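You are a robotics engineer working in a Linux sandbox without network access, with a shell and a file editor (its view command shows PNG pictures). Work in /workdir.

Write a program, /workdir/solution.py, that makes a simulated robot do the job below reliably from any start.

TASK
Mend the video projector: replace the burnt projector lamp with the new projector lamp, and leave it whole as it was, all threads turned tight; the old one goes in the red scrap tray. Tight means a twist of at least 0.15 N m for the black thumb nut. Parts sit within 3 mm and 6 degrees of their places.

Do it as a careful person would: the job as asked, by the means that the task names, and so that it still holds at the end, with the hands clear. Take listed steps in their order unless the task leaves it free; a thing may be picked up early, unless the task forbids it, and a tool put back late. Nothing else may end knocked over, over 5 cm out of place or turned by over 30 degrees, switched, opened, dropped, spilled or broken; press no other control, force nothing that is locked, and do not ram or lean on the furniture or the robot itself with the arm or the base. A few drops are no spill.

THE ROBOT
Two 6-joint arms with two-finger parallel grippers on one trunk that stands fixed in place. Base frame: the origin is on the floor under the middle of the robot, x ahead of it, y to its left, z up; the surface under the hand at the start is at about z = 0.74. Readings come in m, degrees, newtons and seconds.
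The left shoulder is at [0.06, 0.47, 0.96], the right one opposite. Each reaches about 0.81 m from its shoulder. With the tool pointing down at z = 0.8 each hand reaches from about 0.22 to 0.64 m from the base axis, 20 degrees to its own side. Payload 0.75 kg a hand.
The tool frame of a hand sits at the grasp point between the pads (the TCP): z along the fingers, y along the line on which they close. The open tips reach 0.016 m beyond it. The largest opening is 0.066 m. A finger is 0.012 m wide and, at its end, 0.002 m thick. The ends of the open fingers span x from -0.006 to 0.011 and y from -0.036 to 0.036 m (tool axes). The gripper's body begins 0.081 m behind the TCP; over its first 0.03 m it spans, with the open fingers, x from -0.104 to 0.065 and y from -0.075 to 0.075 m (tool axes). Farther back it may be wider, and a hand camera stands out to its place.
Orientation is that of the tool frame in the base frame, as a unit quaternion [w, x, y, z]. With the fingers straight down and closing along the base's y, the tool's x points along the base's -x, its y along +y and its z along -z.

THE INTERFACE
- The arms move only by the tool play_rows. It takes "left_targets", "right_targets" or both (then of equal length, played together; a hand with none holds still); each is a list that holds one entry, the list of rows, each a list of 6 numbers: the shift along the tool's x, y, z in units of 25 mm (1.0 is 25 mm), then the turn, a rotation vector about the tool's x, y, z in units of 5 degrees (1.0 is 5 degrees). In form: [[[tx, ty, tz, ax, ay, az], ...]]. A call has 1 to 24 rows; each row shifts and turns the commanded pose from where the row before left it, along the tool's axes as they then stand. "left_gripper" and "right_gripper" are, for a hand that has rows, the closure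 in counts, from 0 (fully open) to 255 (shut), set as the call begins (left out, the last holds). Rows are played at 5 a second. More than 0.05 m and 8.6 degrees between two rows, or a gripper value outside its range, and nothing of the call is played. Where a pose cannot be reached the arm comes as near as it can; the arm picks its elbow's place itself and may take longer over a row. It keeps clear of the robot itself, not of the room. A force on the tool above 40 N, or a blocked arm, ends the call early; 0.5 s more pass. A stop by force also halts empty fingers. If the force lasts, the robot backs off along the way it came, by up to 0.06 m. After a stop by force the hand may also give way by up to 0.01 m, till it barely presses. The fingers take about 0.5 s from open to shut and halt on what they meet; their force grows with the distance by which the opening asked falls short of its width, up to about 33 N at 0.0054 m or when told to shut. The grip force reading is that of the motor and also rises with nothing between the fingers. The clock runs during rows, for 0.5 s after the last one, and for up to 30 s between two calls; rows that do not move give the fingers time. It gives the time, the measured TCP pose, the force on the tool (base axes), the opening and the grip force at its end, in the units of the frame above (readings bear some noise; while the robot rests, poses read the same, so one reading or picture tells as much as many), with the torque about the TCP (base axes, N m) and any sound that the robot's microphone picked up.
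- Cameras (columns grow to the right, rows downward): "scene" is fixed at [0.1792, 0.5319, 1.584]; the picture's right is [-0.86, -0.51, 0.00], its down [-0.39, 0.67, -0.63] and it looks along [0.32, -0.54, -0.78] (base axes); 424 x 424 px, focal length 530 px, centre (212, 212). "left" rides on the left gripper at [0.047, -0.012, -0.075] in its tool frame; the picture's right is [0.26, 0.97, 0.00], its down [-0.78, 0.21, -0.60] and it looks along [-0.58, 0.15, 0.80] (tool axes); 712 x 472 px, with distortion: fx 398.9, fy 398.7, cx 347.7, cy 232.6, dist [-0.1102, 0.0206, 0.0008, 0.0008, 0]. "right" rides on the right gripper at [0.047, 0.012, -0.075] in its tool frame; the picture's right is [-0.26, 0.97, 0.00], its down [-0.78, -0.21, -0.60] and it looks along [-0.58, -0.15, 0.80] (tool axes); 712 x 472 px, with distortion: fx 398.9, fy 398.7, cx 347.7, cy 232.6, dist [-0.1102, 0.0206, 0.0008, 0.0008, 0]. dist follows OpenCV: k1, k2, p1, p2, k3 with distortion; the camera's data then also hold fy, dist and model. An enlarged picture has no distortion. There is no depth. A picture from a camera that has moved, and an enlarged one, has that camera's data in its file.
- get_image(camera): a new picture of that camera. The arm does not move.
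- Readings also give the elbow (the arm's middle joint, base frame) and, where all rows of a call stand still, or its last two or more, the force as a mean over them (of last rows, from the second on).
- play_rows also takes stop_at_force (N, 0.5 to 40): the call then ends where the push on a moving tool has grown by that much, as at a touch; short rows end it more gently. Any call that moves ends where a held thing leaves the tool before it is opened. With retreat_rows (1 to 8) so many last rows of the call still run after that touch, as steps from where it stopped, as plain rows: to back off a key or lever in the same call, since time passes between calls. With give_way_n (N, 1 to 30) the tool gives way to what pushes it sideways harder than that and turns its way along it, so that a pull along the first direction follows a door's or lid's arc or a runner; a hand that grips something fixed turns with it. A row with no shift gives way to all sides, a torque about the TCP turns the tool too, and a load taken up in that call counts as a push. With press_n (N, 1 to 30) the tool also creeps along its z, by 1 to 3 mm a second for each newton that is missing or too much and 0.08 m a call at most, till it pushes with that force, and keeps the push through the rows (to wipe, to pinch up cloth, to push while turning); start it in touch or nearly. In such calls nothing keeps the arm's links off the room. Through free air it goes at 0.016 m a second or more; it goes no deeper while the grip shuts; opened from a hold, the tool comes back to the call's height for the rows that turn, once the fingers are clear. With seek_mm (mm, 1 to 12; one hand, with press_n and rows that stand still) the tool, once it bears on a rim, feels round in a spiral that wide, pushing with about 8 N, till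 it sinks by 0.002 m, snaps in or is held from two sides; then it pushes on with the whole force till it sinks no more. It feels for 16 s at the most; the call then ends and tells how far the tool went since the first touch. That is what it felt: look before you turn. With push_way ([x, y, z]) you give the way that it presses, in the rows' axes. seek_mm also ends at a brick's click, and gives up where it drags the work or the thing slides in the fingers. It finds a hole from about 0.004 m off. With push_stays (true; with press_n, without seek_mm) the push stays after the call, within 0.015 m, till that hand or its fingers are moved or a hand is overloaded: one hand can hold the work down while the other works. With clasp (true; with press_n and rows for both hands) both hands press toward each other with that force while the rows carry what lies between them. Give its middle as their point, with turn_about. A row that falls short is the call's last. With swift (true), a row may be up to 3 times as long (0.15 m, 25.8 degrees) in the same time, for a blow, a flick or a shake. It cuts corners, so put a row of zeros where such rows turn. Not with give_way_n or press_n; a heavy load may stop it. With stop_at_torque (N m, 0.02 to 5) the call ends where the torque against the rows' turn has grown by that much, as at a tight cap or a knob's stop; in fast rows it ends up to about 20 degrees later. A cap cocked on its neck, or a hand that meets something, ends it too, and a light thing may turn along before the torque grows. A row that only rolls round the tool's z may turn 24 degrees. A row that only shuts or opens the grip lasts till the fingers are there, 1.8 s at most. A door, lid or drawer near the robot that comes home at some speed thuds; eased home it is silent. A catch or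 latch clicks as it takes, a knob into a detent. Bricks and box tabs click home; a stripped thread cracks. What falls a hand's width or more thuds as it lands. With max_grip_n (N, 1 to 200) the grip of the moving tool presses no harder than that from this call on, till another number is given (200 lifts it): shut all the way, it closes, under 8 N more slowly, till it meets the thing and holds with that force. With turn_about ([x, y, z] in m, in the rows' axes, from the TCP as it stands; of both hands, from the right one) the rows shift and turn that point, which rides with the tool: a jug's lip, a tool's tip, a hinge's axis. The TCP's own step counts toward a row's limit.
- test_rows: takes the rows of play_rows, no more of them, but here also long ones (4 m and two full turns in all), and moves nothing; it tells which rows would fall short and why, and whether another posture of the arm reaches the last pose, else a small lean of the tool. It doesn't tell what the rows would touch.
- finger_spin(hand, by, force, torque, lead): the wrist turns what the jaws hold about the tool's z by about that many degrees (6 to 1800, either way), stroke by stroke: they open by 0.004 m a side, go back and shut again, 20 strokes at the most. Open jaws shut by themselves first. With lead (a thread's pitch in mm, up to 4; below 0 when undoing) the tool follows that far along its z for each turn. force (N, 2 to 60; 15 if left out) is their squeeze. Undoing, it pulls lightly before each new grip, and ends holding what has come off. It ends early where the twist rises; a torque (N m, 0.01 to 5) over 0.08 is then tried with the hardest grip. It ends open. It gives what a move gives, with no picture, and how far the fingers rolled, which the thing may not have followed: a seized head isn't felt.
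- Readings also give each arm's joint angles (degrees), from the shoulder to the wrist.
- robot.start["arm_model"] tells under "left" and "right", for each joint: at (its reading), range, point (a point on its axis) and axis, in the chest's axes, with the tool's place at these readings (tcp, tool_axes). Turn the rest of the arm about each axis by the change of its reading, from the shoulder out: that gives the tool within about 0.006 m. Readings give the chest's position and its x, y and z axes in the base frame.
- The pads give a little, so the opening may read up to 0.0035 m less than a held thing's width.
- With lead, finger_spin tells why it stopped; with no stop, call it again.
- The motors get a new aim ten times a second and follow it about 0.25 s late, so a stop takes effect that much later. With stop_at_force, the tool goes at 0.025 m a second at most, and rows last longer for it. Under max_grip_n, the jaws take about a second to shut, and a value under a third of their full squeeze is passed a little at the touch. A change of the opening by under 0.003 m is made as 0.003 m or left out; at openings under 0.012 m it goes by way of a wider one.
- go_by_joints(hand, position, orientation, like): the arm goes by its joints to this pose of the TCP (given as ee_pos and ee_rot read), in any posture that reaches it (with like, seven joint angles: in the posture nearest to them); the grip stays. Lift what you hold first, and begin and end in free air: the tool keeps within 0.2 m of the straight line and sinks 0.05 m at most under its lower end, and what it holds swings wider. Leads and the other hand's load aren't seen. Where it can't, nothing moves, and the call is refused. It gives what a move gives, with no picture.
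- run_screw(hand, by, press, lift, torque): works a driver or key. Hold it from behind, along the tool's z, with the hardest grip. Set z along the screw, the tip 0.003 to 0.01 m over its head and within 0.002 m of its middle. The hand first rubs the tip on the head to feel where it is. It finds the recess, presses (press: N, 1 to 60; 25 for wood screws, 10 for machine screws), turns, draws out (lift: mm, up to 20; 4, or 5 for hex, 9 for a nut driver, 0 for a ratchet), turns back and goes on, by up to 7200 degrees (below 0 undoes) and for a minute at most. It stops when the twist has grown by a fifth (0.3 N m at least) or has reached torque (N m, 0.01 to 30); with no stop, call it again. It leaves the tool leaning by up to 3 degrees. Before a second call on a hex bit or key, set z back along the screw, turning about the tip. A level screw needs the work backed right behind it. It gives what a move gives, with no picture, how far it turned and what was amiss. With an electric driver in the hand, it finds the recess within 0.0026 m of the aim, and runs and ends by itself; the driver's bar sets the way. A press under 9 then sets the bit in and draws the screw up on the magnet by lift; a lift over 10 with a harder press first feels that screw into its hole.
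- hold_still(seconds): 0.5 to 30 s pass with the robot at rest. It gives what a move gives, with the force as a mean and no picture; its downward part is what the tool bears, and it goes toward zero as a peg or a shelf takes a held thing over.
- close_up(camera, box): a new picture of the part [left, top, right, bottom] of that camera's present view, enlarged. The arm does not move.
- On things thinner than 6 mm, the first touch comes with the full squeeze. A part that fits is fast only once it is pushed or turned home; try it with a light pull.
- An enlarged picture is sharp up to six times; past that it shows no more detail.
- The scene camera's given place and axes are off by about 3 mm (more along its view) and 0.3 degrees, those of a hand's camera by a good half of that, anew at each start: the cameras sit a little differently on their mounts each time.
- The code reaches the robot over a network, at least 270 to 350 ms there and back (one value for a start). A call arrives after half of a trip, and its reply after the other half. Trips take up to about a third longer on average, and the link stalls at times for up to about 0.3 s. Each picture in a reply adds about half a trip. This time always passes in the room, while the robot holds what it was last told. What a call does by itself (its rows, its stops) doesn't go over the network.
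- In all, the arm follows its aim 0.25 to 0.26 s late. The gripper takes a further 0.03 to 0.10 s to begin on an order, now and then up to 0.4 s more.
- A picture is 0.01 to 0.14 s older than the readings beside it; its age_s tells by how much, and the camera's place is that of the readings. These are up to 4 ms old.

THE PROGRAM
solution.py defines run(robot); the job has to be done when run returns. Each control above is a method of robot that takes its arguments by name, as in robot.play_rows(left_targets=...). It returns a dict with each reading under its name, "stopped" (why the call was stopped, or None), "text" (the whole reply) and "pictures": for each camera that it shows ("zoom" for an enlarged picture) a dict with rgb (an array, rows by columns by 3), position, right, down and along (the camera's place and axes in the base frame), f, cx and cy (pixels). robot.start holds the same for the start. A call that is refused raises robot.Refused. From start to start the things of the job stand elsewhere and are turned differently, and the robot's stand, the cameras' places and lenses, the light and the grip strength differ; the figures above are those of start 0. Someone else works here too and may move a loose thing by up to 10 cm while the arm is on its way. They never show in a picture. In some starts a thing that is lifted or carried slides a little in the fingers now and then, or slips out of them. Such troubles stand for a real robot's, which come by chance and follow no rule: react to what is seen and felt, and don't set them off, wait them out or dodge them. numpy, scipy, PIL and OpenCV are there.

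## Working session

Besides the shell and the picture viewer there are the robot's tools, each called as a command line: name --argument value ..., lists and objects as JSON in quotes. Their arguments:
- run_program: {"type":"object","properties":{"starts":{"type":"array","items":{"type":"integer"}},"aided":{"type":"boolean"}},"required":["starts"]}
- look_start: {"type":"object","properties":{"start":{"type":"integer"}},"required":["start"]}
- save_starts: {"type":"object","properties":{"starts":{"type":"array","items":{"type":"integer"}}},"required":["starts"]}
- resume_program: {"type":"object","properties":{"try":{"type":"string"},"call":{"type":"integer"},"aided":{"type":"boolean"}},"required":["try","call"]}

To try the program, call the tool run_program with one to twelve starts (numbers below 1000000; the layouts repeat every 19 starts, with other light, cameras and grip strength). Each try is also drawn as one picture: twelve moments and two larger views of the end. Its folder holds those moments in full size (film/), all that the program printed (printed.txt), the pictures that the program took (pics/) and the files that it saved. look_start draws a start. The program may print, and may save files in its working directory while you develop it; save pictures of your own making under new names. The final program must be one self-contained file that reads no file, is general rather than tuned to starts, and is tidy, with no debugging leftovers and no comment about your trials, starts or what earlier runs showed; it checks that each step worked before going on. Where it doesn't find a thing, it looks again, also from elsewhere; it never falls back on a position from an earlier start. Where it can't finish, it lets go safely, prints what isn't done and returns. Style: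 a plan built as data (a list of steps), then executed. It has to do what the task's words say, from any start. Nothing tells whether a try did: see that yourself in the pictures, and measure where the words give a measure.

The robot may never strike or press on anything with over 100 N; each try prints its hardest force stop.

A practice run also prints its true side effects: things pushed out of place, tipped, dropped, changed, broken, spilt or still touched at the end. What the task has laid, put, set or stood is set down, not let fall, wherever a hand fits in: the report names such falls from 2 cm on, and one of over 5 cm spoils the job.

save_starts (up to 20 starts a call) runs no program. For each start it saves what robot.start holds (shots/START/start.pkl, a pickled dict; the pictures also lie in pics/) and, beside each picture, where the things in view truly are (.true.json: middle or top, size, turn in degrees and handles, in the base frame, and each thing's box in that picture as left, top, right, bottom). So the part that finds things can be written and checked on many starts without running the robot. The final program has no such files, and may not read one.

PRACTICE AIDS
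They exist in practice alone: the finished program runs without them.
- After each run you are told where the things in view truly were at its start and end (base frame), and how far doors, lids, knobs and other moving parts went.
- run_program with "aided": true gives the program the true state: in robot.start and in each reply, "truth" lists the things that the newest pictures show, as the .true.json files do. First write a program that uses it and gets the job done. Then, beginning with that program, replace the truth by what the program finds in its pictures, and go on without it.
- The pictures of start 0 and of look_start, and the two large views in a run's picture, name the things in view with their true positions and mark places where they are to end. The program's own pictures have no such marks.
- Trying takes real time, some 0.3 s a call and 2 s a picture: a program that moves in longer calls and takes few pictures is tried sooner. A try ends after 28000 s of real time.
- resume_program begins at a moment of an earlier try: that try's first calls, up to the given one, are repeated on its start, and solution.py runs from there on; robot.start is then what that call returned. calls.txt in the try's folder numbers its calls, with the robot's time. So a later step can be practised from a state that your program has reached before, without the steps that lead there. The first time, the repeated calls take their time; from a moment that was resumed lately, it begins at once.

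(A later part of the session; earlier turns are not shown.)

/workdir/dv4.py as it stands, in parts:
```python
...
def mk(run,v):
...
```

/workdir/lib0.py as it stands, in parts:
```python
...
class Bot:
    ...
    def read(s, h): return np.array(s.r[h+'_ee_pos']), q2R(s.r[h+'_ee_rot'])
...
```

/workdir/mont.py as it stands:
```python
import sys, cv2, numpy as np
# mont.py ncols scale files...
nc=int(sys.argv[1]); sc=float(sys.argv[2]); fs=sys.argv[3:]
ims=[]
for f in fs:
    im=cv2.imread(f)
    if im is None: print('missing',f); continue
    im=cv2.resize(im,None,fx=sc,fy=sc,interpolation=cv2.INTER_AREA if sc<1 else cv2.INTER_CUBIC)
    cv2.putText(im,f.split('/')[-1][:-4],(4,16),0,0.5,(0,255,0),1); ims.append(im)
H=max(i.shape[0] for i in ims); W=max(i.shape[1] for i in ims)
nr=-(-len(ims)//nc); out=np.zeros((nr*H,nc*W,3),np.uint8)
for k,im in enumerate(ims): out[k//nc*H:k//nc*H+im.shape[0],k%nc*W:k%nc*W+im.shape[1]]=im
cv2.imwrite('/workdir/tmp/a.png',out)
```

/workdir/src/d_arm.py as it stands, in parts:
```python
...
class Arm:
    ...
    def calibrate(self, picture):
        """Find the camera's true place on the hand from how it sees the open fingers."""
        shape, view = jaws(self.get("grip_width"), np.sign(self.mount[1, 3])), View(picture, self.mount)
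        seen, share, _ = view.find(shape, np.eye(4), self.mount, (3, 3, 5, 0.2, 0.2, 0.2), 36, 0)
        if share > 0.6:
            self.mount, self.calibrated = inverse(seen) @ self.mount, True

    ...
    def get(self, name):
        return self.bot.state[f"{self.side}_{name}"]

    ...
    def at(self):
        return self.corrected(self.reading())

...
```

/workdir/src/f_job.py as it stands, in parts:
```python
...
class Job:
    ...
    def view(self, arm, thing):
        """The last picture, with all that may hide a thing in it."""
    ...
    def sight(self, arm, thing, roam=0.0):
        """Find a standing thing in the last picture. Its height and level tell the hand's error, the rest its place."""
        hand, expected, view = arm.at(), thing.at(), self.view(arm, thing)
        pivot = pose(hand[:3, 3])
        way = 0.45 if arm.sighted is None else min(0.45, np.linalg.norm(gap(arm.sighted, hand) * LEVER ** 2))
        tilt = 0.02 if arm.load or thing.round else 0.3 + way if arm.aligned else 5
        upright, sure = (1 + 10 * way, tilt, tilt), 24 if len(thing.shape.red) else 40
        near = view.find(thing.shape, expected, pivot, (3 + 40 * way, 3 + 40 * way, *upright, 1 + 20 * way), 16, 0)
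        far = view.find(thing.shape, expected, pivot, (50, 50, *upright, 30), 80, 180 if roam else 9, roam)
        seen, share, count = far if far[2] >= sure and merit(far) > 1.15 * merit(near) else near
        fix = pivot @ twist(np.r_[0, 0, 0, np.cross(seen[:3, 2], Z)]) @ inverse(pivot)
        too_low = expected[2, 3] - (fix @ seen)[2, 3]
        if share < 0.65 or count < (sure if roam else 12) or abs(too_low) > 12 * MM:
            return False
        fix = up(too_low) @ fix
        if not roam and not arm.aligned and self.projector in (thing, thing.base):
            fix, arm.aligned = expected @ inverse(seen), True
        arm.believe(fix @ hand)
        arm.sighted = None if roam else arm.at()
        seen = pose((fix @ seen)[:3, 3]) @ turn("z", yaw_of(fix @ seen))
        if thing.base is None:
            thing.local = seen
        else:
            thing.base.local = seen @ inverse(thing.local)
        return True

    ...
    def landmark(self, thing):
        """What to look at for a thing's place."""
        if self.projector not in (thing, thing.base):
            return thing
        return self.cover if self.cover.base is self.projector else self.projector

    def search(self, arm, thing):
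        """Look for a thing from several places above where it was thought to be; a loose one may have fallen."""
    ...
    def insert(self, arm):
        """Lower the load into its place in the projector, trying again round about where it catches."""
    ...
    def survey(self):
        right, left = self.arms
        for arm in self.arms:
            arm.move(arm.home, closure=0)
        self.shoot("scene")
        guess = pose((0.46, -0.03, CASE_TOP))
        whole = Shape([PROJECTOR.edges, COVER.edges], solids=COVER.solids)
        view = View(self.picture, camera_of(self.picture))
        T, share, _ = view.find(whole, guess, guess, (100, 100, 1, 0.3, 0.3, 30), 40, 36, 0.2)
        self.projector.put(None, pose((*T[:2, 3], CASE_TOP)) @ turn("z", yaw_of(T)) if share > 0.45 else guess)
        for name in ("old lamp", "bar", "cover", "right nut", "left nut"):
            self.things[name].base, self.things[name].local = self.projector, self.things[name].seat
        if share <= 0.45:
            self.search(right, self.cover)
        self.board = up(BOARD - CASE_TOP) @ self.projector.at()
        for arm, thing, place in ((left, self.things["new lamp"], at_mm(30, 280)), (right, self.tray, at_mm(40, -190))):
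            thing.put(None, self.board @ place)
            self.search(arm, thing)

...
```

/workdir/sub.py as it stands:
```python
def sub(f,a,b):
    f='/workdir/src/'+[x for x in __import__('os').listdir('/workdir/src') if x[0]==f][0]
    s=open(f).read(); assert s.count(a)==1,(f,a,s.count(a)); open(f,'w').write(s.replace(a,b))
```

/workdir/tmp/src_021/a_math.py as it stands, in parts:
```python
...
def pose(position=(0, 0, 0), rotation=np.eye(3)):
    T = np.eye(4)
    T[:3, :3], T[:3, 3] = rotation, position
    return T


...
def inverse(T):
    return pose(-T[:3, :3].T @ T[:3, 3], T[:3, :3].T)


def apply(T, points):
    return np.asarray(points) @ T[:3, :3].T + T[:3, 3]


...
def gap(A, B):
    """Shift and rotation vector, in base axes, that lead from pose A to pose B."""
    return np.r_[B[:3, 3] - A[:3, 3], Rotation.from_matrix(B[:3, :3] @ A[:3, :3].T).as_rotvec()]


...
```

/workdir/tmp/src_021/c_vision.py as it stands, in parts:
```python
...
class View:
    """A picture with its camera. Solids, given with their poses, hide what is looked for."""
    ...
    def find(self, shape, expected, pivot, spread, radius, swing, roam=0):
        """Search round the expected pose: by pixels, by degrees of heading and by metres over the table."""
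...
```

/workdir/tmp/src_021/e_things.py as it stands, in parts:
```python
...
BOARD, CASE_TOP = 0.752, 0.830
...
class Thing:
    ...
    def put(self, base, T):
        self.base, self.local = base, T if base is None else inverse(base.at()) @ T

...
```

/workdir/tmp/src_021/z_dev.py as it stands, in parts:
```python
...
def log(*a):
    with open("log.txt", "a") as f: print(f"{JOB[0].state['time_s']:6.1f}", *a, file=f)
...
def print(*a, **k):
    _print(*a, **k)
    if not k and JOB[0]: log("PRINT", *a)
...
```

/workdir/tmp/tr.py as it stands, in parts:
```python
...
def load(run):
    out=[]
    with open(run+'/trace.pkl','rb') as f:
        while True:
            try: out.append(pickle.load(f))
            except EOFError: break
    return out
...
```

```bash
cd /workdir && cat > tmp/e11.py <<'E'
from sub import sub
sub('f','''        tilt = 0.02 if arm.load or thing.round else 0.3 + way if arm.aligned else 5
        upright, sure = (1 + 10 * way, tilt, tilt), 24 if len(thing.shape.red) else 40
''','''        height, tilt = (0.6 + 1.5 * way, 0.3 + way) if arm.aligned else (6, 5)
        upright, sure = (height, *[0.02 if thing.round else tilt] * 2), 24 if len(thing.shape.red) else 40
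''')
E
cat > tmp/ins.py <<'E'
import sys; sys.path.insert(0,'/workdir')
from dv4 import *
import re
res={}
for r in sorted(glob.glob('runs/021_start*')):
    L=open(r+'/log.txt').read().split('\n'); out=[]
    for step in (8,9,10,11,13):
        a=[i for i,l in enumerate(L) if f'===== {step} ' in l]; b=[i for i,l in enumerate(L) if f'===== {step+1} ' in l]
        if not b: continue
        S=L[a[0]:b[0]]; after=int(re.search(r'v(\d+) stands',' '.join(S)).group(1))
        j,arm=mk(r,after); j.sight(arm,j.landmark(j.projector)); good=arm.error.copy(); P=j.projector.at()
        vs=[v for v in range(after-1,after-20,-1)]; seq=[]
        for v in vs:
            if not any(re.search(rf'v{v:03d} sight . (projector|cover)',l) for l in S) or mk(r,v)[1].load is None: break
            seq.insert(0,v)
        st=None
        for v in seq:
            j,arm=mk(r,v)
            if st: arm.error,arm.sighted,arm.aligned,j.projector.local=st
            ok=j.sight(arm,j.landmark(j.projector)); st=arm.error,arm.sighted,arm.aligned,j.projector.local
        pt=arm.load.seat[:3,3]*[1,1,0]+[0,0,.02]
        rel=inverse(arm.at())@j.projector.at(); dt=np.degrees(arm.error-good)[3:5]; arm.error=good
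        d=(apply(arm.at()@rel,pt)-apply(P,pt))*1e3
        out.append(f"{step}{arm.side[0]}{len(seq)} {d[0]:4.1f} {d[1]:4.1f} {d[2]:4.1f} t{np.linalg.norm(dt):.1f}"+('' if ok else 'F')); res.setdefault(min(step,11),[]).append(np.r_[d,np.linalg.norm(dt)])
    print(r[-3:],' | '.join(out))
for k,v in res.items(): print(k,np.sqrt((np.array(v)**2).mean(0)))
E
python3 tmp/ins.py; PYTHONPATH=. python3 tmp/e11.py;  python3 tmp/ins.py
```

```text
100 8l2  0.2  0.6 -0.2 t0.5 | 9l2 -0.2  0.1  1.6 t0.5 | 10l2 -2.3 -3.5  7.6 t0.3 | 11l2 -0.9 -1.1  0.6 t0.2
101 8r2 -0.0 -0.5  0.1 t0.1 | 9r2 -0.1 -0.0  0.4 t0.3 | 10r2  0.8  1.1  0.9 t0.1 | 11r2  0.1  0.2  0.2 t0.1 | 13r2  0.1  0.3 -0.6 t0.1
102 8r2  0.9  0.3  1.1 t0.3 | 9r2  0.1  0.0  0.3 t0.1 | 10r2 -0.5 -1.2 -0.2 t0.2F | 11r2 -0.2  0.3  0.3 t0.1
104 8l2  0.3  0.0  0.9 t0.5 | 9l2  0.1  0.0 -0.2 t0.4 | 10l7 -2.3  3.5 -4.0 t0.5 | 11r2 -0.1 -0.5  0.6 t0.1
105 8r3  0.4  0.3 -0.3 t0.4 | 9r2 -0.2 -0.0  0.1 t0.3 | 10r2  0.8  0.4 -0.7 t0.4 | 11r2  0.1  0.5  1.2 t0.3
106 8l2  0.0  0.1  0.4 t0.2 | 9l2  0.3 -0.2 -0.2 t0.2 | 10l10 -0.8 -2.5  5.9 t0.5 | 11r2  0.0  0.1 -0.2 t0.1F | 13l2 -1.3  1.0  0.1 t0.2
108 8r2  0.4 -0.7 -0.4 t0.3 | 9r2  0.1 -0.3  0.0 t0.2 | 10r3  0.1  0.3 -0.6 t0.2 | 11r2 -0.0  0.2  0.2 t0.1 | 13r2  0.4 -0.0  0.2 t0.1
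109 8r2 -0.1 -0.3 -0.1 t0.2 | 9r2 -0.2 -0.5  0.1 t0.2 | 10r5 -0.2 -0.2 -1.2 t0.6 | 11r2 -0.5  0.1  0.4 t0.3 | 13l3 -0.1  0.1  0.4 t0.0
113 8r2  0.3 -0.4 -0.2 t0.1 | 9r2 -0.2  0.1 -0.1 t0.2 | 10r2  0.0 -0.8  0.2 t0.1 | 11r2 -0.1 -0.1  0.2 t0.3 | 13r2 -0.6  0.6  0.0 t0.3
114 8r2  0.3 -0.4 -0.0 t0.2 | 9r2 -0.1  0.1  0.5 t0.1 | 10r2 -1.4 -1.4  0.2 t0.0 | 11r2 -0.2 -0.0  0.2 t0.0 | 13l2  0.5 -0.3 -0.0 t0.2
115 8r2  0.0 -0.3  0.0 t0.3 | 9r2  0.1  0.6  0.1 t0.5 | 10r2 -0.9 -0.6  0.6 t0.3 | 11r2 -0.1  0.3  0.8 t0.4 | 13l2  0.1  0.1 -0.1 t0.2
117 8r3 -0.5  0.4  0.6 t0.2 | 9r2  0.0  0.1  0.1 t0.2 | 10r2  0.3 -0.5  0.9 t0.4 | 11r2  0.2 -0.2 -0.3 t0.1
8 [0.36 0.40 0.48 0.31]
9 [0.15 0.24 0.53 0.29]
10 [1.14 1.77 3.08 0.35]
11 [0.43 0.43 0.45 0.20]
100 8l2 -0.2  0.5 -0.3 t0.3 | 9l2  0.1  0.4 -0.2 t0.3 | 10l2  2.7  2.1 -6.2 t1.3 | 11l2 -0.4 -1.3 -1.1 t1.0
101 8r2 -0.0 -0.5  0.1 t0.2 | 9r2 -0.0  0.1  0.4 t0.2 | 10r2  2.0  0.5 -0.0 t0.3 | 11r2  0.1  0.2 -0.1 t0.3 | 13r2 -0.2  0.3 -0.2 t0.3
102 8r2  0.8  0.3  0.9 t0.4 | 9r2  0.1  0.1  0.3 t0.0 | 10r2 -0.8 -1.2  0.0 t0.2F | 11r2 -0.2  0.3  0.1 t0.1
104 8l2  0.3 -0.0  0.3 t0.3 | 9l2  0.2 -0.1  0.1 t0.0 | 10l7 -3.2  1.6 -0.5 t0.3 | 11r2 -0.1 -0.4  0.5 t0.2
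105 8r3 -0.0  0.3 -0.0 t0.3 | 9r2 -0.2  0.0  0.1 t0.1 | 10r2  0.0 -0.2  0.9 t0.3 | 11r2  0.1  0.8  0.5 t0.4
106 8l2 -0.0  0.1  0.4 t0.2 | 9l2  0.3 -0.2  0.2 t0.1 | 10l10  2.0  2.5 -5.8 t1.1 | 11r2 -0.2  0.0  0.4 t0.2F | 13l2 -0.3  0.5  1.5 t0.2F
108 8r2  0.1 -0.7  0.4 t0.4 | 9r2  0.1 -0.1  0.1 t0.2 | 10r3 -0.5  0.6 -0.1 t0.0 | 11r2 -0.1  0.2  0.1 t0.2 | 13r2  0.3 -0.0  0.2 t0.2
109 8r2 -0.2 -0.3 -0.0 t0.2 | 9r2 -0.2 -0.2  0.3 t0.1 | 10r5 -0.9 -0.1  0.2 t0.2 | 11r2 -0.5  0.1  0.4 t0.2 | 13l3  0.0  0.0  0.3 t0.1
113 8r2  0.1 -0.4  0.4 t0.5 | 9r2 -0.2  0.2  0.2 t0.1 | 10r2 -0.1 -0.7  0.2 t0.1 | 11r2 -0.1 -0.1 -0.0 t0.1 | 13r2 -0.4  0.7 -0.6 t0.3
114 8r2  0.1 -0.3  0.2 t0.3 | 9r2 -0.1  0.0  0.4 t0.1 | 10r2 -1.3 -1.2 -0.3 t0.1 | 11r2 -0.1  0.2  0.2 t0.1 | 13l2  0.6 -0.3 -0.1 t0.3
115 8r2 -0.1 -0.2 -0.1 t0.3 | 9r2  0.0  0.4  0.4 t0.1 | 10r2 -0.7 -0.8  0.3 t0.2 | 11r2 -0.1  0.3  0.7 t0.4 | 13l2  0.1  0.1 -0.1 t0.2
117 8r3 -0.6  0.4  0.7 t0.5 | 9r2  0.1  0.1  0.2 t0.0 | 10r2  1.2 -0.8  0.1 t0.4 | 11r2  0.2 -0.2 -0.4 t0.1
8 [0.33 0.38 0.41 0.34]
9 [0.16 0.20 0.27 0.13]
10 [1.61 1.26 2.47 0.54]
11 [0.26 0.44 0.53 0.31]
```

```bash
cd /workdir && cat > tmp/d.py <<'E'
import sys; sys.path.insert(0,'/workdir')
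from dv4 import *
r='runs/021_start106'
f0=View.find
def f(s,*a):
    o=f0(s,*a); print('   ',a[3],o[1:],gap(a[1],o[0])[:3]*1e3,np.degrees(gap(a[1],o[0])[3:])); return o
View.find=f
st=None
for v in (63,64,65):
    j,arm=mk(r,v)
    if st: arm.error,arm.sighted,arm.aligned,j.projector.local=st
    ok=j.sight(arm,j.landmark(j.projector)); st=arm.error,arm.sighted,arm.aligned,j.projector.local
    print(v,ok,arm.error[:3]*1e3,np.degrees(arm.error[3:]))
E
python3 tmp/d.py
```

```text
    (3, 3, 5, 0.2, 0.2, 0.2) (np.float64(0.9655172413793104), np.int64(112)) [-2.24 -2.41  1.57] [-0.03  0.07  0.16]
    (3, 3, 5, 0.2, 0.2, 0.2) (np.float64(0.9396551724137931), np.int64(109)) [ 1.10  0.38 -2.14] [0.11 0.09 0.11]
    (np.float64(16.431465160963242), np.float64(16.431465160963242), np.float64(1.1036799435361218), np.float64(0.635786629024081), np.float64(0.635786629024081), np.float64(7.715732580481621)) (np.float64(1.0), np.int64(53)) [3.07 0.47 0.50] [ 1.00 -0.20  0.78]
    (50, 50, np.float64(1.1036799435361218), np.float64(0.635786629024081), np.float64(0.635786629024081), 30) (np.float64(0.9814814814814815), np.int64(53)) [3.19 0.38 0.51] [ 1.02 -0.18  0.83]
63 True [ 3.43  2.20 -0.43] [-2.62 -0.33  0.15]
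    (3, 3, 5, 0.2, 0.2, 0.2) (np.float64(0.9655172413793104), np.int64(112)) [-2.24 -2.41  1.57] [-0.03  0.07  0.16]
    (3, 3, 5, 0.2, 0.2, 0.2) (np.float64(0.9396551724137931), np.int64(109)) [ 1.10  0.38 -2.14] [0.11 0.09 0.11]
    (np.float64(3.2267060213373493), np.float64(3.2267060213373493), np.float64(0.6085014758001506), np.float64(0.3056676505334337), np.float64(0.3056676505334337), np.float64(1.1133530106686746)) (np.float64(1.0), np.int64(75)) [-0.41 -0.44  0.02] [ 0.08 -0.04 -0.02]
    (50, 50, np.float64(0.6085014758001506), np.float64(0.3056676505334337), np.float64(0.3056676505334337), 30) (np.float64(1.0), np.int64(75)) [-0.72 -0.40  0.03] [ 0.08 -0.05 -0.13]
64 True [ 3.43  2.20 -0.45] [-2.70 -0.36  0.14]
    (3, 3, 5, 0.2, 0.2, 0.2) (np.float64(0.9655172413793104), np.int64(112)) [-2.24 -2.41  1.57] [-0.03  0.07  0.16]
    (3, 3, 5, 0.2, 0.2, 0.2) (np.float64(0.9396551724137931), np.int64(109)) [ 1.10  0.38 -2.14] [0.11 0.09 0.11]
    (np.float64(3.2247229373402377), np.float64(3.2247229373402377), np.float64(0.6084271101502589), np.float64(0.30561807343350594), np.float64(0.30561807343350594), np.float64(1.1123614686701189)) (np.float64(0.8289473684210527), np.int64(63)) [-0.01 -0.44 -0.03] [-0.02 -0.03  0.10]
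    (50, 50, np.float64(0.6084271101502589), np.float64(0.30561807343350594), np.float64(0.30561807343350594), 30) (np.float64(0.8421052631578947), np.int64(64)) [ 0.07 -0.49 -0.02] [-0.02 -0.02  0.14]
65 True [ 3.43  2.20 -0.42] [-2.71 -0.32  0.15]
```

```bash
cd /workdir && cat > tmp/e12.py <<'E'
from sub import sub
sub('f','''        height, tilt = (0.6 + 1.5 * way, 0.3 + way) if arm.aligned else (6, 5)
        upright, sure = (height, *[0.02 if thing.round else tilt] * 2), 24 if len(thing.shape.red) else 40
        near = view.find(thing.shape, expected, pivot, (3 + 40 * way, 3 + 40 * way, *upright, 1 + 20 * way), 16, 0)
        far = view.find(thing.shape, expected, pivot, (50, 50, *upright, 30), 80, 180 if roam else 9, roam)
''','''        aside, height = 3 + 40 * way, 0.6 + 1.5 * way if arm.aligned else 5
        tilt = 0.02 if thing.round else 0.3 + way if arm.aligned else 5
        near = view.find(thing.shape, expected, pivot, (aside, aside, height, tilt, tilt, 1 + 20 * way), 16, 0)
        far = view.find(thing.shape, expected, pivot, (50, 50, 5, tilt, tilt, 30), 80, 180 if roam else 9, roam)
        sure = 24 if len(thing.shape.red) else 40
''')
E
PYTHONPATH=. python3 tmp/e12.py;  python3 tmp/ins.py; grep -B12 -A6 "937.2 v078" runs/021_start106/log.txt | cut -c1-160;  python3 mont.py 2 1.0 runs/021_start106/v078.jpg  runs/021_start106/v077.jpg
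```

```text
100 8l2 -0.2  0.5 -0.3 t0.3 | 9l2  0.1  0.4 -0.2 t0.3 | 10l2  0.1 -1.4  2.1 t0.7 | 11l2 -0.4 -1.3 -1.1 t1.0
101 8r2 -0.0 -0.5  0.1 t0.2 | 9r2 -0.0  0.1  0.4 t0.2 | 10r2  2.0  0.5 -0.0 t0.3 | 11r2  0.1  0.2 -0.1 t0.3 | 13r2 -0.2  0.3 -0.2 t0.3
102 8r2  0.8  0.3  0.9 t0.4 | 9r2  0.1  0.1  0.3 t0.0 | 10r2 -0.8 -1.2  0.0 t0.2F | 11r2 -0.2  0.3  0.1 t0.1
104 8l2  0.3 -0.0  0.3 t0.3 | 9l2  0.2 -0.1  0.1 t0.0 | 10l7 -3.2  1.6 -0.5 t0.3 | 11r2 -0.1 -0.4  0.5 t0.2
105 8r3 -0.0  0.3 -0.0 t0.3 | 9r2 -0.2  0.0  0.1 t0.1 | 10r2  0.0 -0.2  0.9 t0.3 | 11r2  0.1  0.8  0.5 t0.4
106 8l2 -0.0  0.1  0.4 t0.2 | 9l2  0.3 -0.2  0.2 t0.1 | 10l10  1.1 -0.2  0.5 t0.5 | 11r2 -0.2  0.0  0.4 t0.2F | 13l2 -0.3  0.5  1.5 t0.2F
108 8r2  0.1 -0.7  0.4 t0.4 | 9r2  0.1 -0.1  0.1 t0.2 | 10r3 -0.5  0.6 -0.1 t0.0 | 11r2 -0.1  0.2  0.1 t0.2 | 13r2  0.3 -0.0  0.2 t0.2
109 8r2 -0.2 -0.3 -0.0 t0.2 | 9r2 -0.2 -0.2  0.3 t0.1 | 10r5 -0.9 -0.1  0.2 t0.2 | 11r2 -0.5  0.1  0.4 t0.2 | 13l3  0.0  0.0  0.3 t0.1
113 8r2  0.1 -0.4  0.4 t0.5 | 9r2 -0.2  0.2  0.2 t0.1 | 10r2 -0.1 -0.7  0.2 t0.1 | 11r2 -0.1 -0.1 -0.0 t0.1 | 13r2 -0.4  0.7 -0.6 t0.3
114 8r2  0.1 -0.3  0.2 t0.3 | 9r2 -0.1  0.0  0.4 t0.1 | 10r2 -1.3 -1.2 -0.3 t0.1 | 11r2 -0.1  0.2  0.2 t0.1 | 13l2  0.6 -0.3 -0.1 t0.3
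115 8r2 -0.1 -0.2 -0.1 t0.3 | 9r2  0.0  0.4  0.4 t0.1 | 10r2 -0.7 -0.8  0.3 t0.2 | 11r2 -0.1  0.3  0.7 t0.4 | 13l2  0.1  0.1 -0.1 t0.2
117 8r3 -0.6  0.4  0.7 t0.5 | 9r2  0.1  0.1  0.2 t0.0 | 10r2  1.2 -0.8  0.1 t0.4 | 11r2  0.2 -0.2 -0.4 t0.1
8 [0.33 0.38 0.41 0.34]
9 [0.16 0.20 0.27 0.13]
10 [1.32 0.93 0.70 0.33]
11 [0.26 0.44 0.53 0.31]
 900.8 v073 stands cover 0.96/198 [ 0.0 -0.9 -0.4][ 0.1 -0.3  0.9]
 900.8 ===== 11 fit ['right nut']
 900.8   grip right nut ('right', 3, 0)
 900.8   grip right nut ('right', 3, 0)
 912.0 v074 sight r right nut 1.00/78 1.00/78 OK err [ 0.6 -6.6  1.0][ 2.2  0.1 -0.7] moved [0.7 0.2] 0.1
 914.6 v075 sight r right nut 0.99/77 1.00/78 OK err [ 0.6 -6.6  1.4][ 2.2  0.1 -0.7] moved [-0.6 -0.3] 0.0
 917.2   settle True 1 [-0.6  1.4  0.6][ 0.4 -0.0  0.3]
 921.9   sink 3 [-1.1 -0.4  0.0][-0.1  0.1  0.1] F [-0.7, -1.0, 1.8]
 925.6 v076 load right nut 1.00/38 change [ 0.2 -0.0  0.9][-0.0  0.0  0.0]
 933.6 v077 sight r cover 0.76/96 0.75/95 OK err [ 0.6 -6.6  2.6][ 2.2  0.1 -0.7] moved [0.4 0.6] 0.6
 933.6 v077 load right nut 1.00/37 change [0.0 0.0 0.0][0.0 0.0 0.0]
 937.2   settle True 2 [ 0.3 -0.3 -2.8][-0.8  0.1 -0.0]
 937.2 v078 load right nut 0.97/36 change [0.0 0.0 0.0][0.0 0.0 0.0]
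 937.2 v078 sight r cover 0.62/65 0.62/65 FAIL err [ 0.6 -6.6  2.6][ 2.2  0.1 -0.7] moved [0.0 0.0] 0.0
 946.8   sink 6 [-1.1  0.4 -0.1][-0.1  0.3  0.1] F [4.8, 5.5, 9.4]
 951.9 v079 sight r cover 0.88/214 0.88/214 OK err [ 0.6 -6.6  2.4][ 2.3  0.1 -0.7] moved [-0.1 -0.0] 0.1
 951.9 v079 stands right nut 0.85/66 [-0.6  0.8 -0.9][-0.0 -0.0  0.0]
 951.9 ===== 12 tighten ['right nut']
 951.9   grip right nut ('right', 3, 0)
 954.1 v080 sight r cover 0.85/202 0.86/205 OK err [ 0.6 -6.6  2.5][ 2.2  0.1 -0.7] moved [-0.0 -0.0] 0.0
```

View /workdir/tmp/a.png

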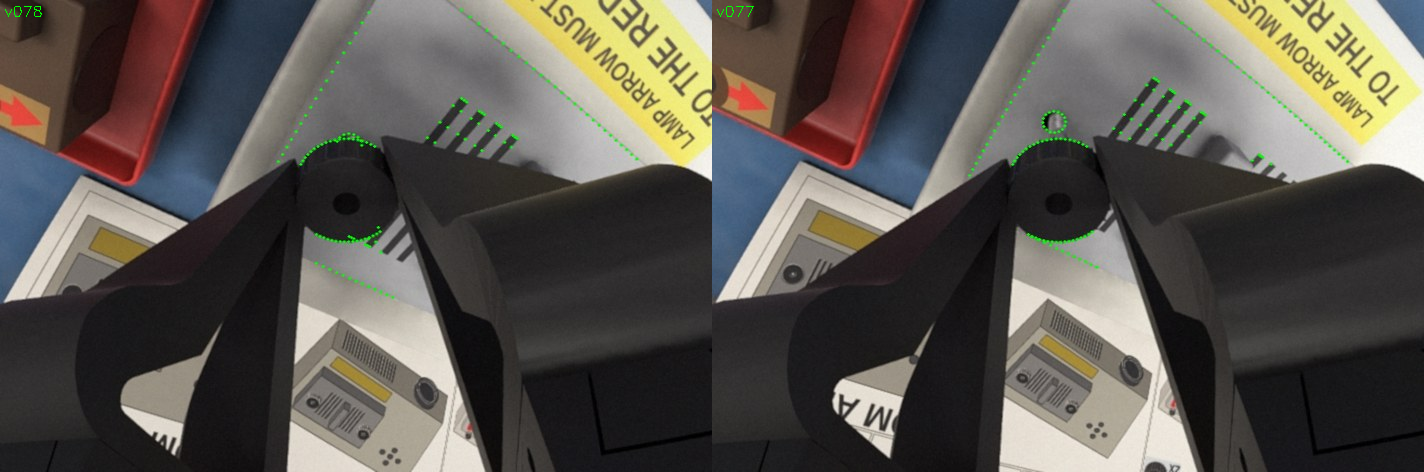

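```bash
cd /workdir && cat > tmp/fp.py <<'E'
import sys; sys.path.insert(0,'/workdir')
from dv4 import *
import re,random,time
random.seed(int(sys.argv[1])); t0=time.time()
F=[]; f0=View.find
def f(s,*a):
    o=f0(s,*a); F.append(o); return o
View.find=f
runs=sorted(glob.glob('runs/021_start*'))
while time.time()-t0<420:
    r=random.choice(runs); vs=sorted(glob.glob(r+'/v*.pkl'))[3:]; v=int(random.choice(vs)[-7:-4])
    if random.random()<0.4: v=random.choice((2,3,4))
    j,arm=mk(r,v)
    if arm is None or arm.load or arm.get('grip_width')<0.06 or j.board is None: continue
    name=random.choice(['right nut','right nut','bar','new lamp','old lamp','cover','tray']); t=j.things[name]
    trues=[o.at() for o in j.things.values() if o.local is not None and (o.shape is t.shape or 'lamp' in name and 'lamp' in o.name)]
    cam=arm.at()@arm.mount; level=random.choice([BOARD,BOARD,CASE_TOP]) if name!='tray' else BOARD
    p=cam[:3,3]+cam[:3,2]*(level-cam[2,3])/cam[2,2]
    t.put(None,pose(p)); F.clear(); ok=j.sight(arm,t,roam=0.13)
    for k,o in zip(('near','far'),F):
        d=min([np.linalg.norm(T[:2,3]-o[0][:2,3]) for T in trues]+[9])
        if o[1]>0.5 and o[2]>=12: print(r[-3:],v,name,level,k,f"{o[1]:.2f}/{o[2]} d={d*1e3:.0f} dz={(o[0][2,3]-level)*1e3:.0f}", 'ACCEPT' if ok and k=='far' else '', o[0][:2,3],flush=True)
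    print('.',flush=True)
E
(python3 tmp/fp.py 1 > tmp/fp1.txt &  python3 tmp/fp.py 2 > tmp/fp2.txt; wait); cat tmp/fp1.txt tmp/fp2.txt | grep -c '^\.'; cat tmp/fp1.txt tmp/fp2.txt | grep -v '^\.' | awk -F'd=' '{split($2,a," "); if (a[1]>12) print}' | awk '{split($0,b,"/"); split(b[2],c," "); if (c[1]>=24) print}' | sort -k3,4 | head -80
```

```text
868
101 3 bar 0.752 far 0.52/80 d=234 dz=-3  [ 0.61 -0.33]
101 3 bar 0.752 near 0.61/94 d=232 dz=-18  [ 0.62 -0.32]
104 4 bar 0.752 far 0.55/27 d=185 dz=4  [0.47 0.20]
104 68 bar 0.752 far 0.51/76 d=378 dz=6  [0.49 0.39]
105 5 bar 0.752 far 0.64/99 d=240 dz=-12  [ 0.58 -0.23]
105 5 bar 0.752 near 0.63/97 d=231 dz=-20  [ 0.59 -0.22]
106 41 bar 0.752 near 0.63/27 d=85 dz=-0  [0.37 0.05]
108 2 bar 0.752 far 0.78/35 d=424 dz=2  [0.68 0.22]
108 4 bar 0.752 far 0.55/69 d=238 dz=-4  [ 0.57 -0.33]
113 3 bar 0.752 far 0.64/99 d=216 dz=-19  [ 0.62 -0.27]
113 3 bar 0.752 far 0.64/99 d=216 dz=-19  [ 0.62 -0.27]
113 4 bar 0.752 far 0.60/84 d=228 dz=-9  [ 0.62 -0.28]
113 4 bar 0.752 far 0.60/84 d=228 dz=-9  [ 0.62 -0.28]
113 57 bar 0.752 far 0.89/111 d=32 dz=-1 ACCEPT [ 0.34 -0.25]
115 31 bar 0.752 far 0.51/24 d=262 dz=9  [0.22 0.10]
115 57 bar 0.752 near 0.56/63 d=51 dz=-0  [ 0.28 -0.02]
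117 13 bar 0.752 far 0.54/78 d=230 dz=-5  [ 0.57 -0.33]
117 3 bar 0.752 far 0.55/84 d=216 dz=-18  [ 0.57 -0.31]
117 3 bar 0.752 far 0.55/84 d=216 dz=-18  [ 0.57 -0.31]
117 49 bar 0.752 far 0.62/56 d=383 dz=14  [0.44 0.22]
117 72 bar 0.752 far 0.54/43 d=241 dz=-5  [ 0.63 -0.29]
101 2 bar 0.83 far 0.51/55 d=376 dz=-4  [0.63 0.22]
102 89 bar 0.83 far 0.55/28 d=66 dz=-2  [ 0.39 -0.14]
105 2 bar 0.83 far 0.83/67 d=393 dz=8 ACCEPT [0.59 0.33]
105 4 bar 0.83 far 0.60/31 d=66 dz=4  [ 0.38 -0.02]
105 4 bar 0.83 far 0.60/31 d=66 dz=4  [ 0.38 -0.02]
106 41 bar 0.83 far 0.57/39 d=100 dz=-8  [0.38 0.01]
113 4 bar 0.83 far 0.51/41 d=118 dz=5  [ 0.50 -0.20]
113 4 bar 0.83 far 0.51/41 d=118 dz=5  [ 0.50 -0.20]
115 4 bar 0.83 far 0.68/45 d=73 dz=2 ACCEPT [ 0.37 -0.05]
117 4 bar 0.83 far 0.57/25 d=71 dz=3  [ 0.38 -0.15]
101 4 cover 0.752 near 0.60/42 d=105 dz=-1  [ 0.59 -0.15]
101 4 cover 0.752 near 0.60/42 d=105 dz=-1  [ 0.59 -0.15]
102 18 cover 0.752 near 0.69/34 d=150 dz=-0  [ 0.54 -0.01]
102 18 cover 0.752 near 0.69/34 d=150 dz=-0  [ 0.54 -0.01]
102 4 cover 0.752 near 0.80/41 d=99 dz=-6  [ 0.55 -0.14]
102 4 cover 0.752 near 0.80/41 d=99 dz=-6  [ 0.55 -0.14]
104 4 cover 0.752 far 0.90/43 d=130 dz=-1 ACCEPT [ 0.55 -0.07]
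104 4 cover 0.752 near 0.62/24 d=141 dz=3  [0.51 0.14]
105 35 cover 0.752 far 0.53/141 d=291 dz=2  [0.72 0.05]
105 63 cover 0.752 far 0.90/43 d=160 dz=0 ACCEPT [ 0.39 -0.05]
106 13 cover 0.752 far 0.64/65 d=288 dz=1  [ 0.70 -0.13]
106 4 cover 0.752 far 0.54/78 d=228 dz=-5  [ 0.65 -0.11]
106 4 cover 0.752 far 0.54/78 d=228 dz=-5  [ 0.65 -0.11]
106 4 cover 0.752 far 0.54/78 d=228 dz=-5  [ 0.65 -0.11]
106 4 cover 0.752 far 0.54/78 d=228 dz=-5  [ 0.65 -0.11]
106 41 cover 0.752 near 0.73/53 d=256 dz=-0  [0.38 0.05]
108 4 cover 0.752 far 0.98/43 d=58 dz=0 ACCEPT [ 0.48 -0.18]
108 4 cover 0.752 far 0.98/43 d=58 dz=0 ACCEPT [ 0.48 -0.18]
108 4 cover 0.752 far 0.98/43 d=58 dz=0 ACCEPT [ 0.48 -0.18]
108 4 cover 0.752 near 0.63/54 d=107 dz=-4  [ 0.55 -0.15]
108 4 cover 0.752 near 0.63/54 d=107 dz=-4  [ 0.55 -0.15]
108 4 cover 0.752 near 0.63/54 d=107 dz=-4  [ 0.55 -0.15]
109 18 cover 0.752 far 0.59/24 d=122 dz=-2  [ 0.52 -0.13]
109 4 cover 0.752 near 0.84/42 d=98 dz=-3  [ 0.54 -0.03]
113 4 cover 0.752 far 0.97/31 d=45 dz=-0  [ 0.51 -0.13]
113 4 cover 0.752 far 0.97/31 d=45 dz=-0  [ 0.51 -0.13]
113 52 cover 0.752 far 0.61/96 d=286 dz=-4  [ 0.57 -0.26]
113 58 cover 0.752 far 0.59/92 d=331 dz=-2  [0.23 0.23]
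114 79 cover 0.752 near 0.81/43 d=93 dz=-1  [ 0.54 -0.03]
115 17 cover 0.752 far 0.89/81 d=64 dz=-2 ACCEPT [ 0.38 -0.06]
115 31 cover 0.752 far 0.83/45 d=93 dz=-0 ACCEPT [0.39 0.04]
115 4 cover 0.752 near 0.72/36 d=97 dz=-4  [ 0.54 -0.03]
101 4 cover 0.83 far 0.75/194 d=17 dz=-4 ACCEPT [ 0.50 -0.14]
105 4 cover 0.83 far 0.89/258 d=13 dz=-6 ACCEPT [ 0.45 -0.03]
105 4 cover 0.83 far 0.89/258 d=13 dz=-6 ACCEPT [ 0.45 -0.03]
113 4 cover 0.83 far 0.91/201 d=13 dz=-4 ACCEPT [ 0.49 -0.09]
114 4 cover 0.83 far 0.67/169 d=23 dz=4 ACCEPT [ 0.45 -0.06]
114 4 cover 0.83 far 0.67/169 d=23 dz=4 ACCEPT [ 0.45 -0.06]
114 4 cover 0.83 far 0.67/169 d=23 dz=4 ACCEPT [ 0.45 -0.06]
100 2 new lamp 0.752 far 0.89/192 d=74 dz=1 ACCEPT [0.44 0.40]
100 2 new lamp 0.752 far 0.89/192 d=74 dz=1 ACCEPT [0.44 0.40]
101 2 new lamp 0.752 far 0.92/198 d=59 dz=-8 ACCEPT [0.57 0.17]
101 2 new lamp 0.752 far 0.92/198 d=59 dz=-8 ACCEPT [0.57 0.17]
104 2 new lamp 0.752 far 0.92/197 d=51 dz=1 ACCEPT [0.43 0.29]
104 4 new lamp 0.752 far 0.97/208 d=71 dz=-9 ACCEPT [0.41 0.30]
105 15 new lamp 0.752 far 0.55/38 d=117 dz=-0  [ 0.46 -0.15]
105 2 new lamp 0.752 far 0.98/199 d=43 dz=-1 ACCEPT [0.44 0.27]
105 2 new lamp 0.752 far 0.98/199 d=43 dz=-1 ACCEPT [0.44 0.27]
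105 2 new lamp 0.752 far 0.98/199 d=43 dz=-1 ACCEPT [0.44 0.27]
```

```bash
cd /workdir && cat tmp/fp1.txt tmp/fp2.txt | grep ACCEPT | awk -F'd=' '{split($2,a," "); if (a[1]>12) print}' | sort -u | grep -v "new lamp 0.752 far 0.[89]" | sort -k3,4 | cut -c1-90
```

```text
113 57 bar 0.752 far 0.89/111 d=32 dz=-1 ACCEPT [ 0.34 -0.25]
105 2 bar 0.83 far 0.83/67 d=393 dz=8 ACCEPT [0.59 0.33]
115 4 bar 0.83 far 0.68/45 d=73 dz=2 ACCEPT [ 0.37 -0.05]
104 4 cover 0.752 far 0.90/43 d=130 dz=-1 ACCEPT [ 0.55 -0.07]
105 63 cover 0.752 far 0.90/43 d=160 dz=0 ACCEPT [ 0.39 -0.05]
108 4 cover 0.752 far 0.98/43 d=58 dz=0 ACCEPT [ 0.48 -0.18]
115 17 cover 0.752 far 0.89/81 d=64 dz=-2 ACCEPT [ 0.38 -0.06]
115 31 cover 0.752 far 0.83/45 d=93 dz=-0 ACCEPT [0.39 0.04]
101 4 cover 0.83 far 0.75/194 d=17 dz=-4 ACCEPT [ 0.50 -0.14]
105 4 cover 0.83 far 0.89/258 d=13 dz=-6 ACCEPT [ 0.45 -0.03]
113 4 cover 0.83 far 0.91/201 d=13 dz=-4 ACCEPT [ 0.49 -0.09]
114 4 cover 0.83 far 0.67/169 d=23 dz=4 ACCEPT [ 0.45 -0.06]
100 2 old lamp 0.752 far 0.76/115 d=74 dz=1 ACCEPT [0.44 0.40]
101 2 old lamp 0.752 far 0.80/107 d=58 dz=-11 ACCEPT [0.57 0.17]
102 2 old lamp 0.752 far 0.81/83 d=53 dz=-2 ACCEPT [0.44 0.11]
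104 2 old lamp 0.752 far 0.65/43 d=196 dz=13 ACCEPT [0.64 0.41]
105 2 old lamp 0.752 far 0.81/109 d=42 dz=-4 ACCEPT [0.44 0.27]
105 91 old lamp 0.752 far 0.79/46 d=80 dz=-5 ACCEPT [ 0.46 -0.15]
108 2 old lamp 0.752 far 0.84/65 d=13 dz=-1 ACCEPT [0.46 0.13]
113 2 old lamp 0.752 far 0.83/95 d=31 dz=-2 ACCEPT [0.52 0.22]
114 2 old lamp 0.752 far 0.73/43 d=193 dz=15 ACCEPT [0.65 0.34]
115 2 old lamp 0.752 far 0.84/102 d=21 dz=0 ACCEPT [0.46 0.23]
117 2 old lamp 0.83 far 0.70/43 d=121 dz=-2 ACCEPT [0.41 0.25]
117 32 old lamp 0.752 far 0.78/62 d=158 dz=10 ACCEPT [ 0.47 -0.29]
100 2 right nut 0.752 far 0.69/54 d=310 dz=-2 ACCEPT [0.76 0.16]
100 2 right nut 0.83 far 0.74/58 d=227 dz=-2 ACCEPT [0.66 0.22]
100 3 right nut 0.752 far 0.71/55 d=369 dz=-1 ACCEPT [0.55 0.47]
100 38 right nut 0.752 far 0.77/48 d=419 dz=2 ACCEPT [0.57 0.52]
100 4 right nut 0.752 far 0.73/41 d=268 dz=-2 ACCEPT [ 0.58 -0.24]
100 4 right nut 0.83 far 0.68/53 d=240 dz=1 ACCEPT [0.69 0.00]
101 13 right nut 0.83 far 0.65/51 d=267 dz=-4 ACCEPT [ 0.75 -0.16]
101 2 right nut 0.752 far 0.72/56 d=192 dz=-2 ACCEPT [ 0.68 -0.05]
101 2 right nut 0.83 far 0.68/53 d=155 dz=-3 ACCEPT [0.62 0.02]
101 27 right nut 0.752 far 0.67/52 d=228 dz=-0 ACCEPT [0.70 0.01]
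101 3 right nut 0.752 far 0.69/54 d=354 dz=2 ACCEPT [ 0.84 -0.11]
102 2 right nut 0.752 far 0.78/61 d=381 dz=-1 ACCEPT [0.55 0.29]
102 2 right nut 0.83 far 0.74/58 d=170 dz=-3 ACCEPT [0.59 0.02]
102 27 right nut 0.752 far 0.69/54 d=226 dz=-0 ACCEPT [0.66 0.01]
102 3 right nut 0.752 far 0.72/56 d=331 dz=0 ACCEPT [ 0.77 -0.12]
102 3 right nut 0.83 far 0.67/52 d=239 dz=-3 ACCEPT [ 0.68 -0.25]
102 91 right nut 0.83 far 0.72/56 d=261 dz=-1 ACCEPT [ 0.72 -0.17]
104 2 right nut 0.752 far 0.78/42 d=343 dz=1 ACCEPT [0.54 0.40]
104 2 right nut 0.83 far 0.68/53 d=365 dz=3 ACCEPT [0.48 0.43]
104 3 right nut 0.752 far 0.81/63 d=351 dz=1 ACCEPT [0.56 0.40]
104 4 right nut 0.752 far 0.78/61 d=208 dz=3 ACCEPT [0.65 0.13]
105 2 right nut 0.752 far 0.82/64 d=399 dz=-1 ACCEPT [0.55 0.40]
105 2 right nut 0.83 far 0.67/52 d=171 dz=-3 ACCEPT [0.58 0.13]
105 3 right nut 0.752 far 0.79/62 d=361 dz=0 ACCEPT [0.55 0.36]
105 30 right nut 0.752 far 0.65/51 d=216 dz=4 ACCEPT [0.65 0.09]
105 30 right nut 0.83 far 0.68/53 d=324 dz=-1 ACCEPT [ 0.71 -0.16]
105 4 right nut 0.752 far 0.76/59 d=222 dz=3 ACCEPT [0.66 0.08]
105 62 right nut 0.752 far 0.68/53 d=343 dz=2 ACCEPT [0.56 0.32]
106 2 right nut 0.752 far 0.83/65 d=199 dz=-1 ACCEPT [0.65 0.12]
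106 3 right nut 0.752 far 0.73/57 d=343 dz=1 ACCEPT [ 0.79 -0.01]
108 13 right nut 0.83 far 0.69/54 d=266 dz=-4 ACCEPT [ 0.71 -0.17]
108 2 right nut 0.752 far 0.78/61 d=384 dz=-2 ACCEPT [0.56 0.29]
108 2 right nut 0.83 far 0.69/54 d=157 dz=-2 ACCEPT [0.57 0.01]
108 3 right nut 0.83 far 0.71/55 d=241 dz=-1 ACCEPT [ 0.68 -0.23]
109 2 right nut 0.752 far 0.85/66 d=394 dz=-3 ACCEPT [0.55 0.40]
113 2 right nut 0.752 far 0.77/60 d=331 dz=1 ACCEPT [ 0.84 -0.01]
114 107 right nut 0.752 far 0.67/44 d=216 dz=2 ACCEPT [0.65 0.09]
114 2 right nut 0.752 far 0.73/57 d=211 dz=0 ACCEPT [0.66 0.02]
114 3 right nut 0.752 far 0.76/59 d=340 dz=3 ACCEPT [0.56 0.34]
114 3 right nut 0.83 far 0.78/61 d=456 dz=-7 ACCEPT [0.51 0.47]
114 4 right nut 0.752 far 0.73/57 d=196 dz=3 ACCEPT [0.64 0.05]
114 4 right nut 0.83 far 0.71/48 d=240 dz=1 ACCEPT [0.67 0.11]
115 2 right nut 0.752 far 0.77/60 d=210 dz=-1 ACCEPT [0.65 0.05]
115 3 right nut 0.752 far 0.74/58 d=372 dz=2 ACCEPT [ 0.82 -0.10]
117 2 right nut 0.752 far 0.71/55 d=334 dz=-1 ACCEPT [0.54 0.25]
117 2 right nut 0.83 far 0.74/58 d=157 dz=-3 ACCEPT [0.58 0.01]
117 3 right nut 0.752 far 0.72/44 d=272 dz=-1 ACCEPT [ 0.57 -0.43]
100 44 tray 0.752 far 0.75/76 d=27 dz=-7 ACCEPT [ 0.51 -0.14]
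102 3 tray 0.752 far 0.85/106 d=19 dz=2 ACCEPT [ 0.49 -0.34]
104 24 tray 0.752 far 0.91/39 d=35 dz=-6 ACCEPT [ 0.53 -0.19]
104 5 tray 0.752 far 0.87/108 d=18 dz=6 ACCEPT [ 0.51 -0.19]
109 3 tray 0.752 far 0.86/107 d=27 dz=4 ACCEPT [ 0.50 -0.25]
109 44 tray 0.752 far 0.85/60 d=13 dz=1 ACCEPT [ 0.49 -0.22]
```

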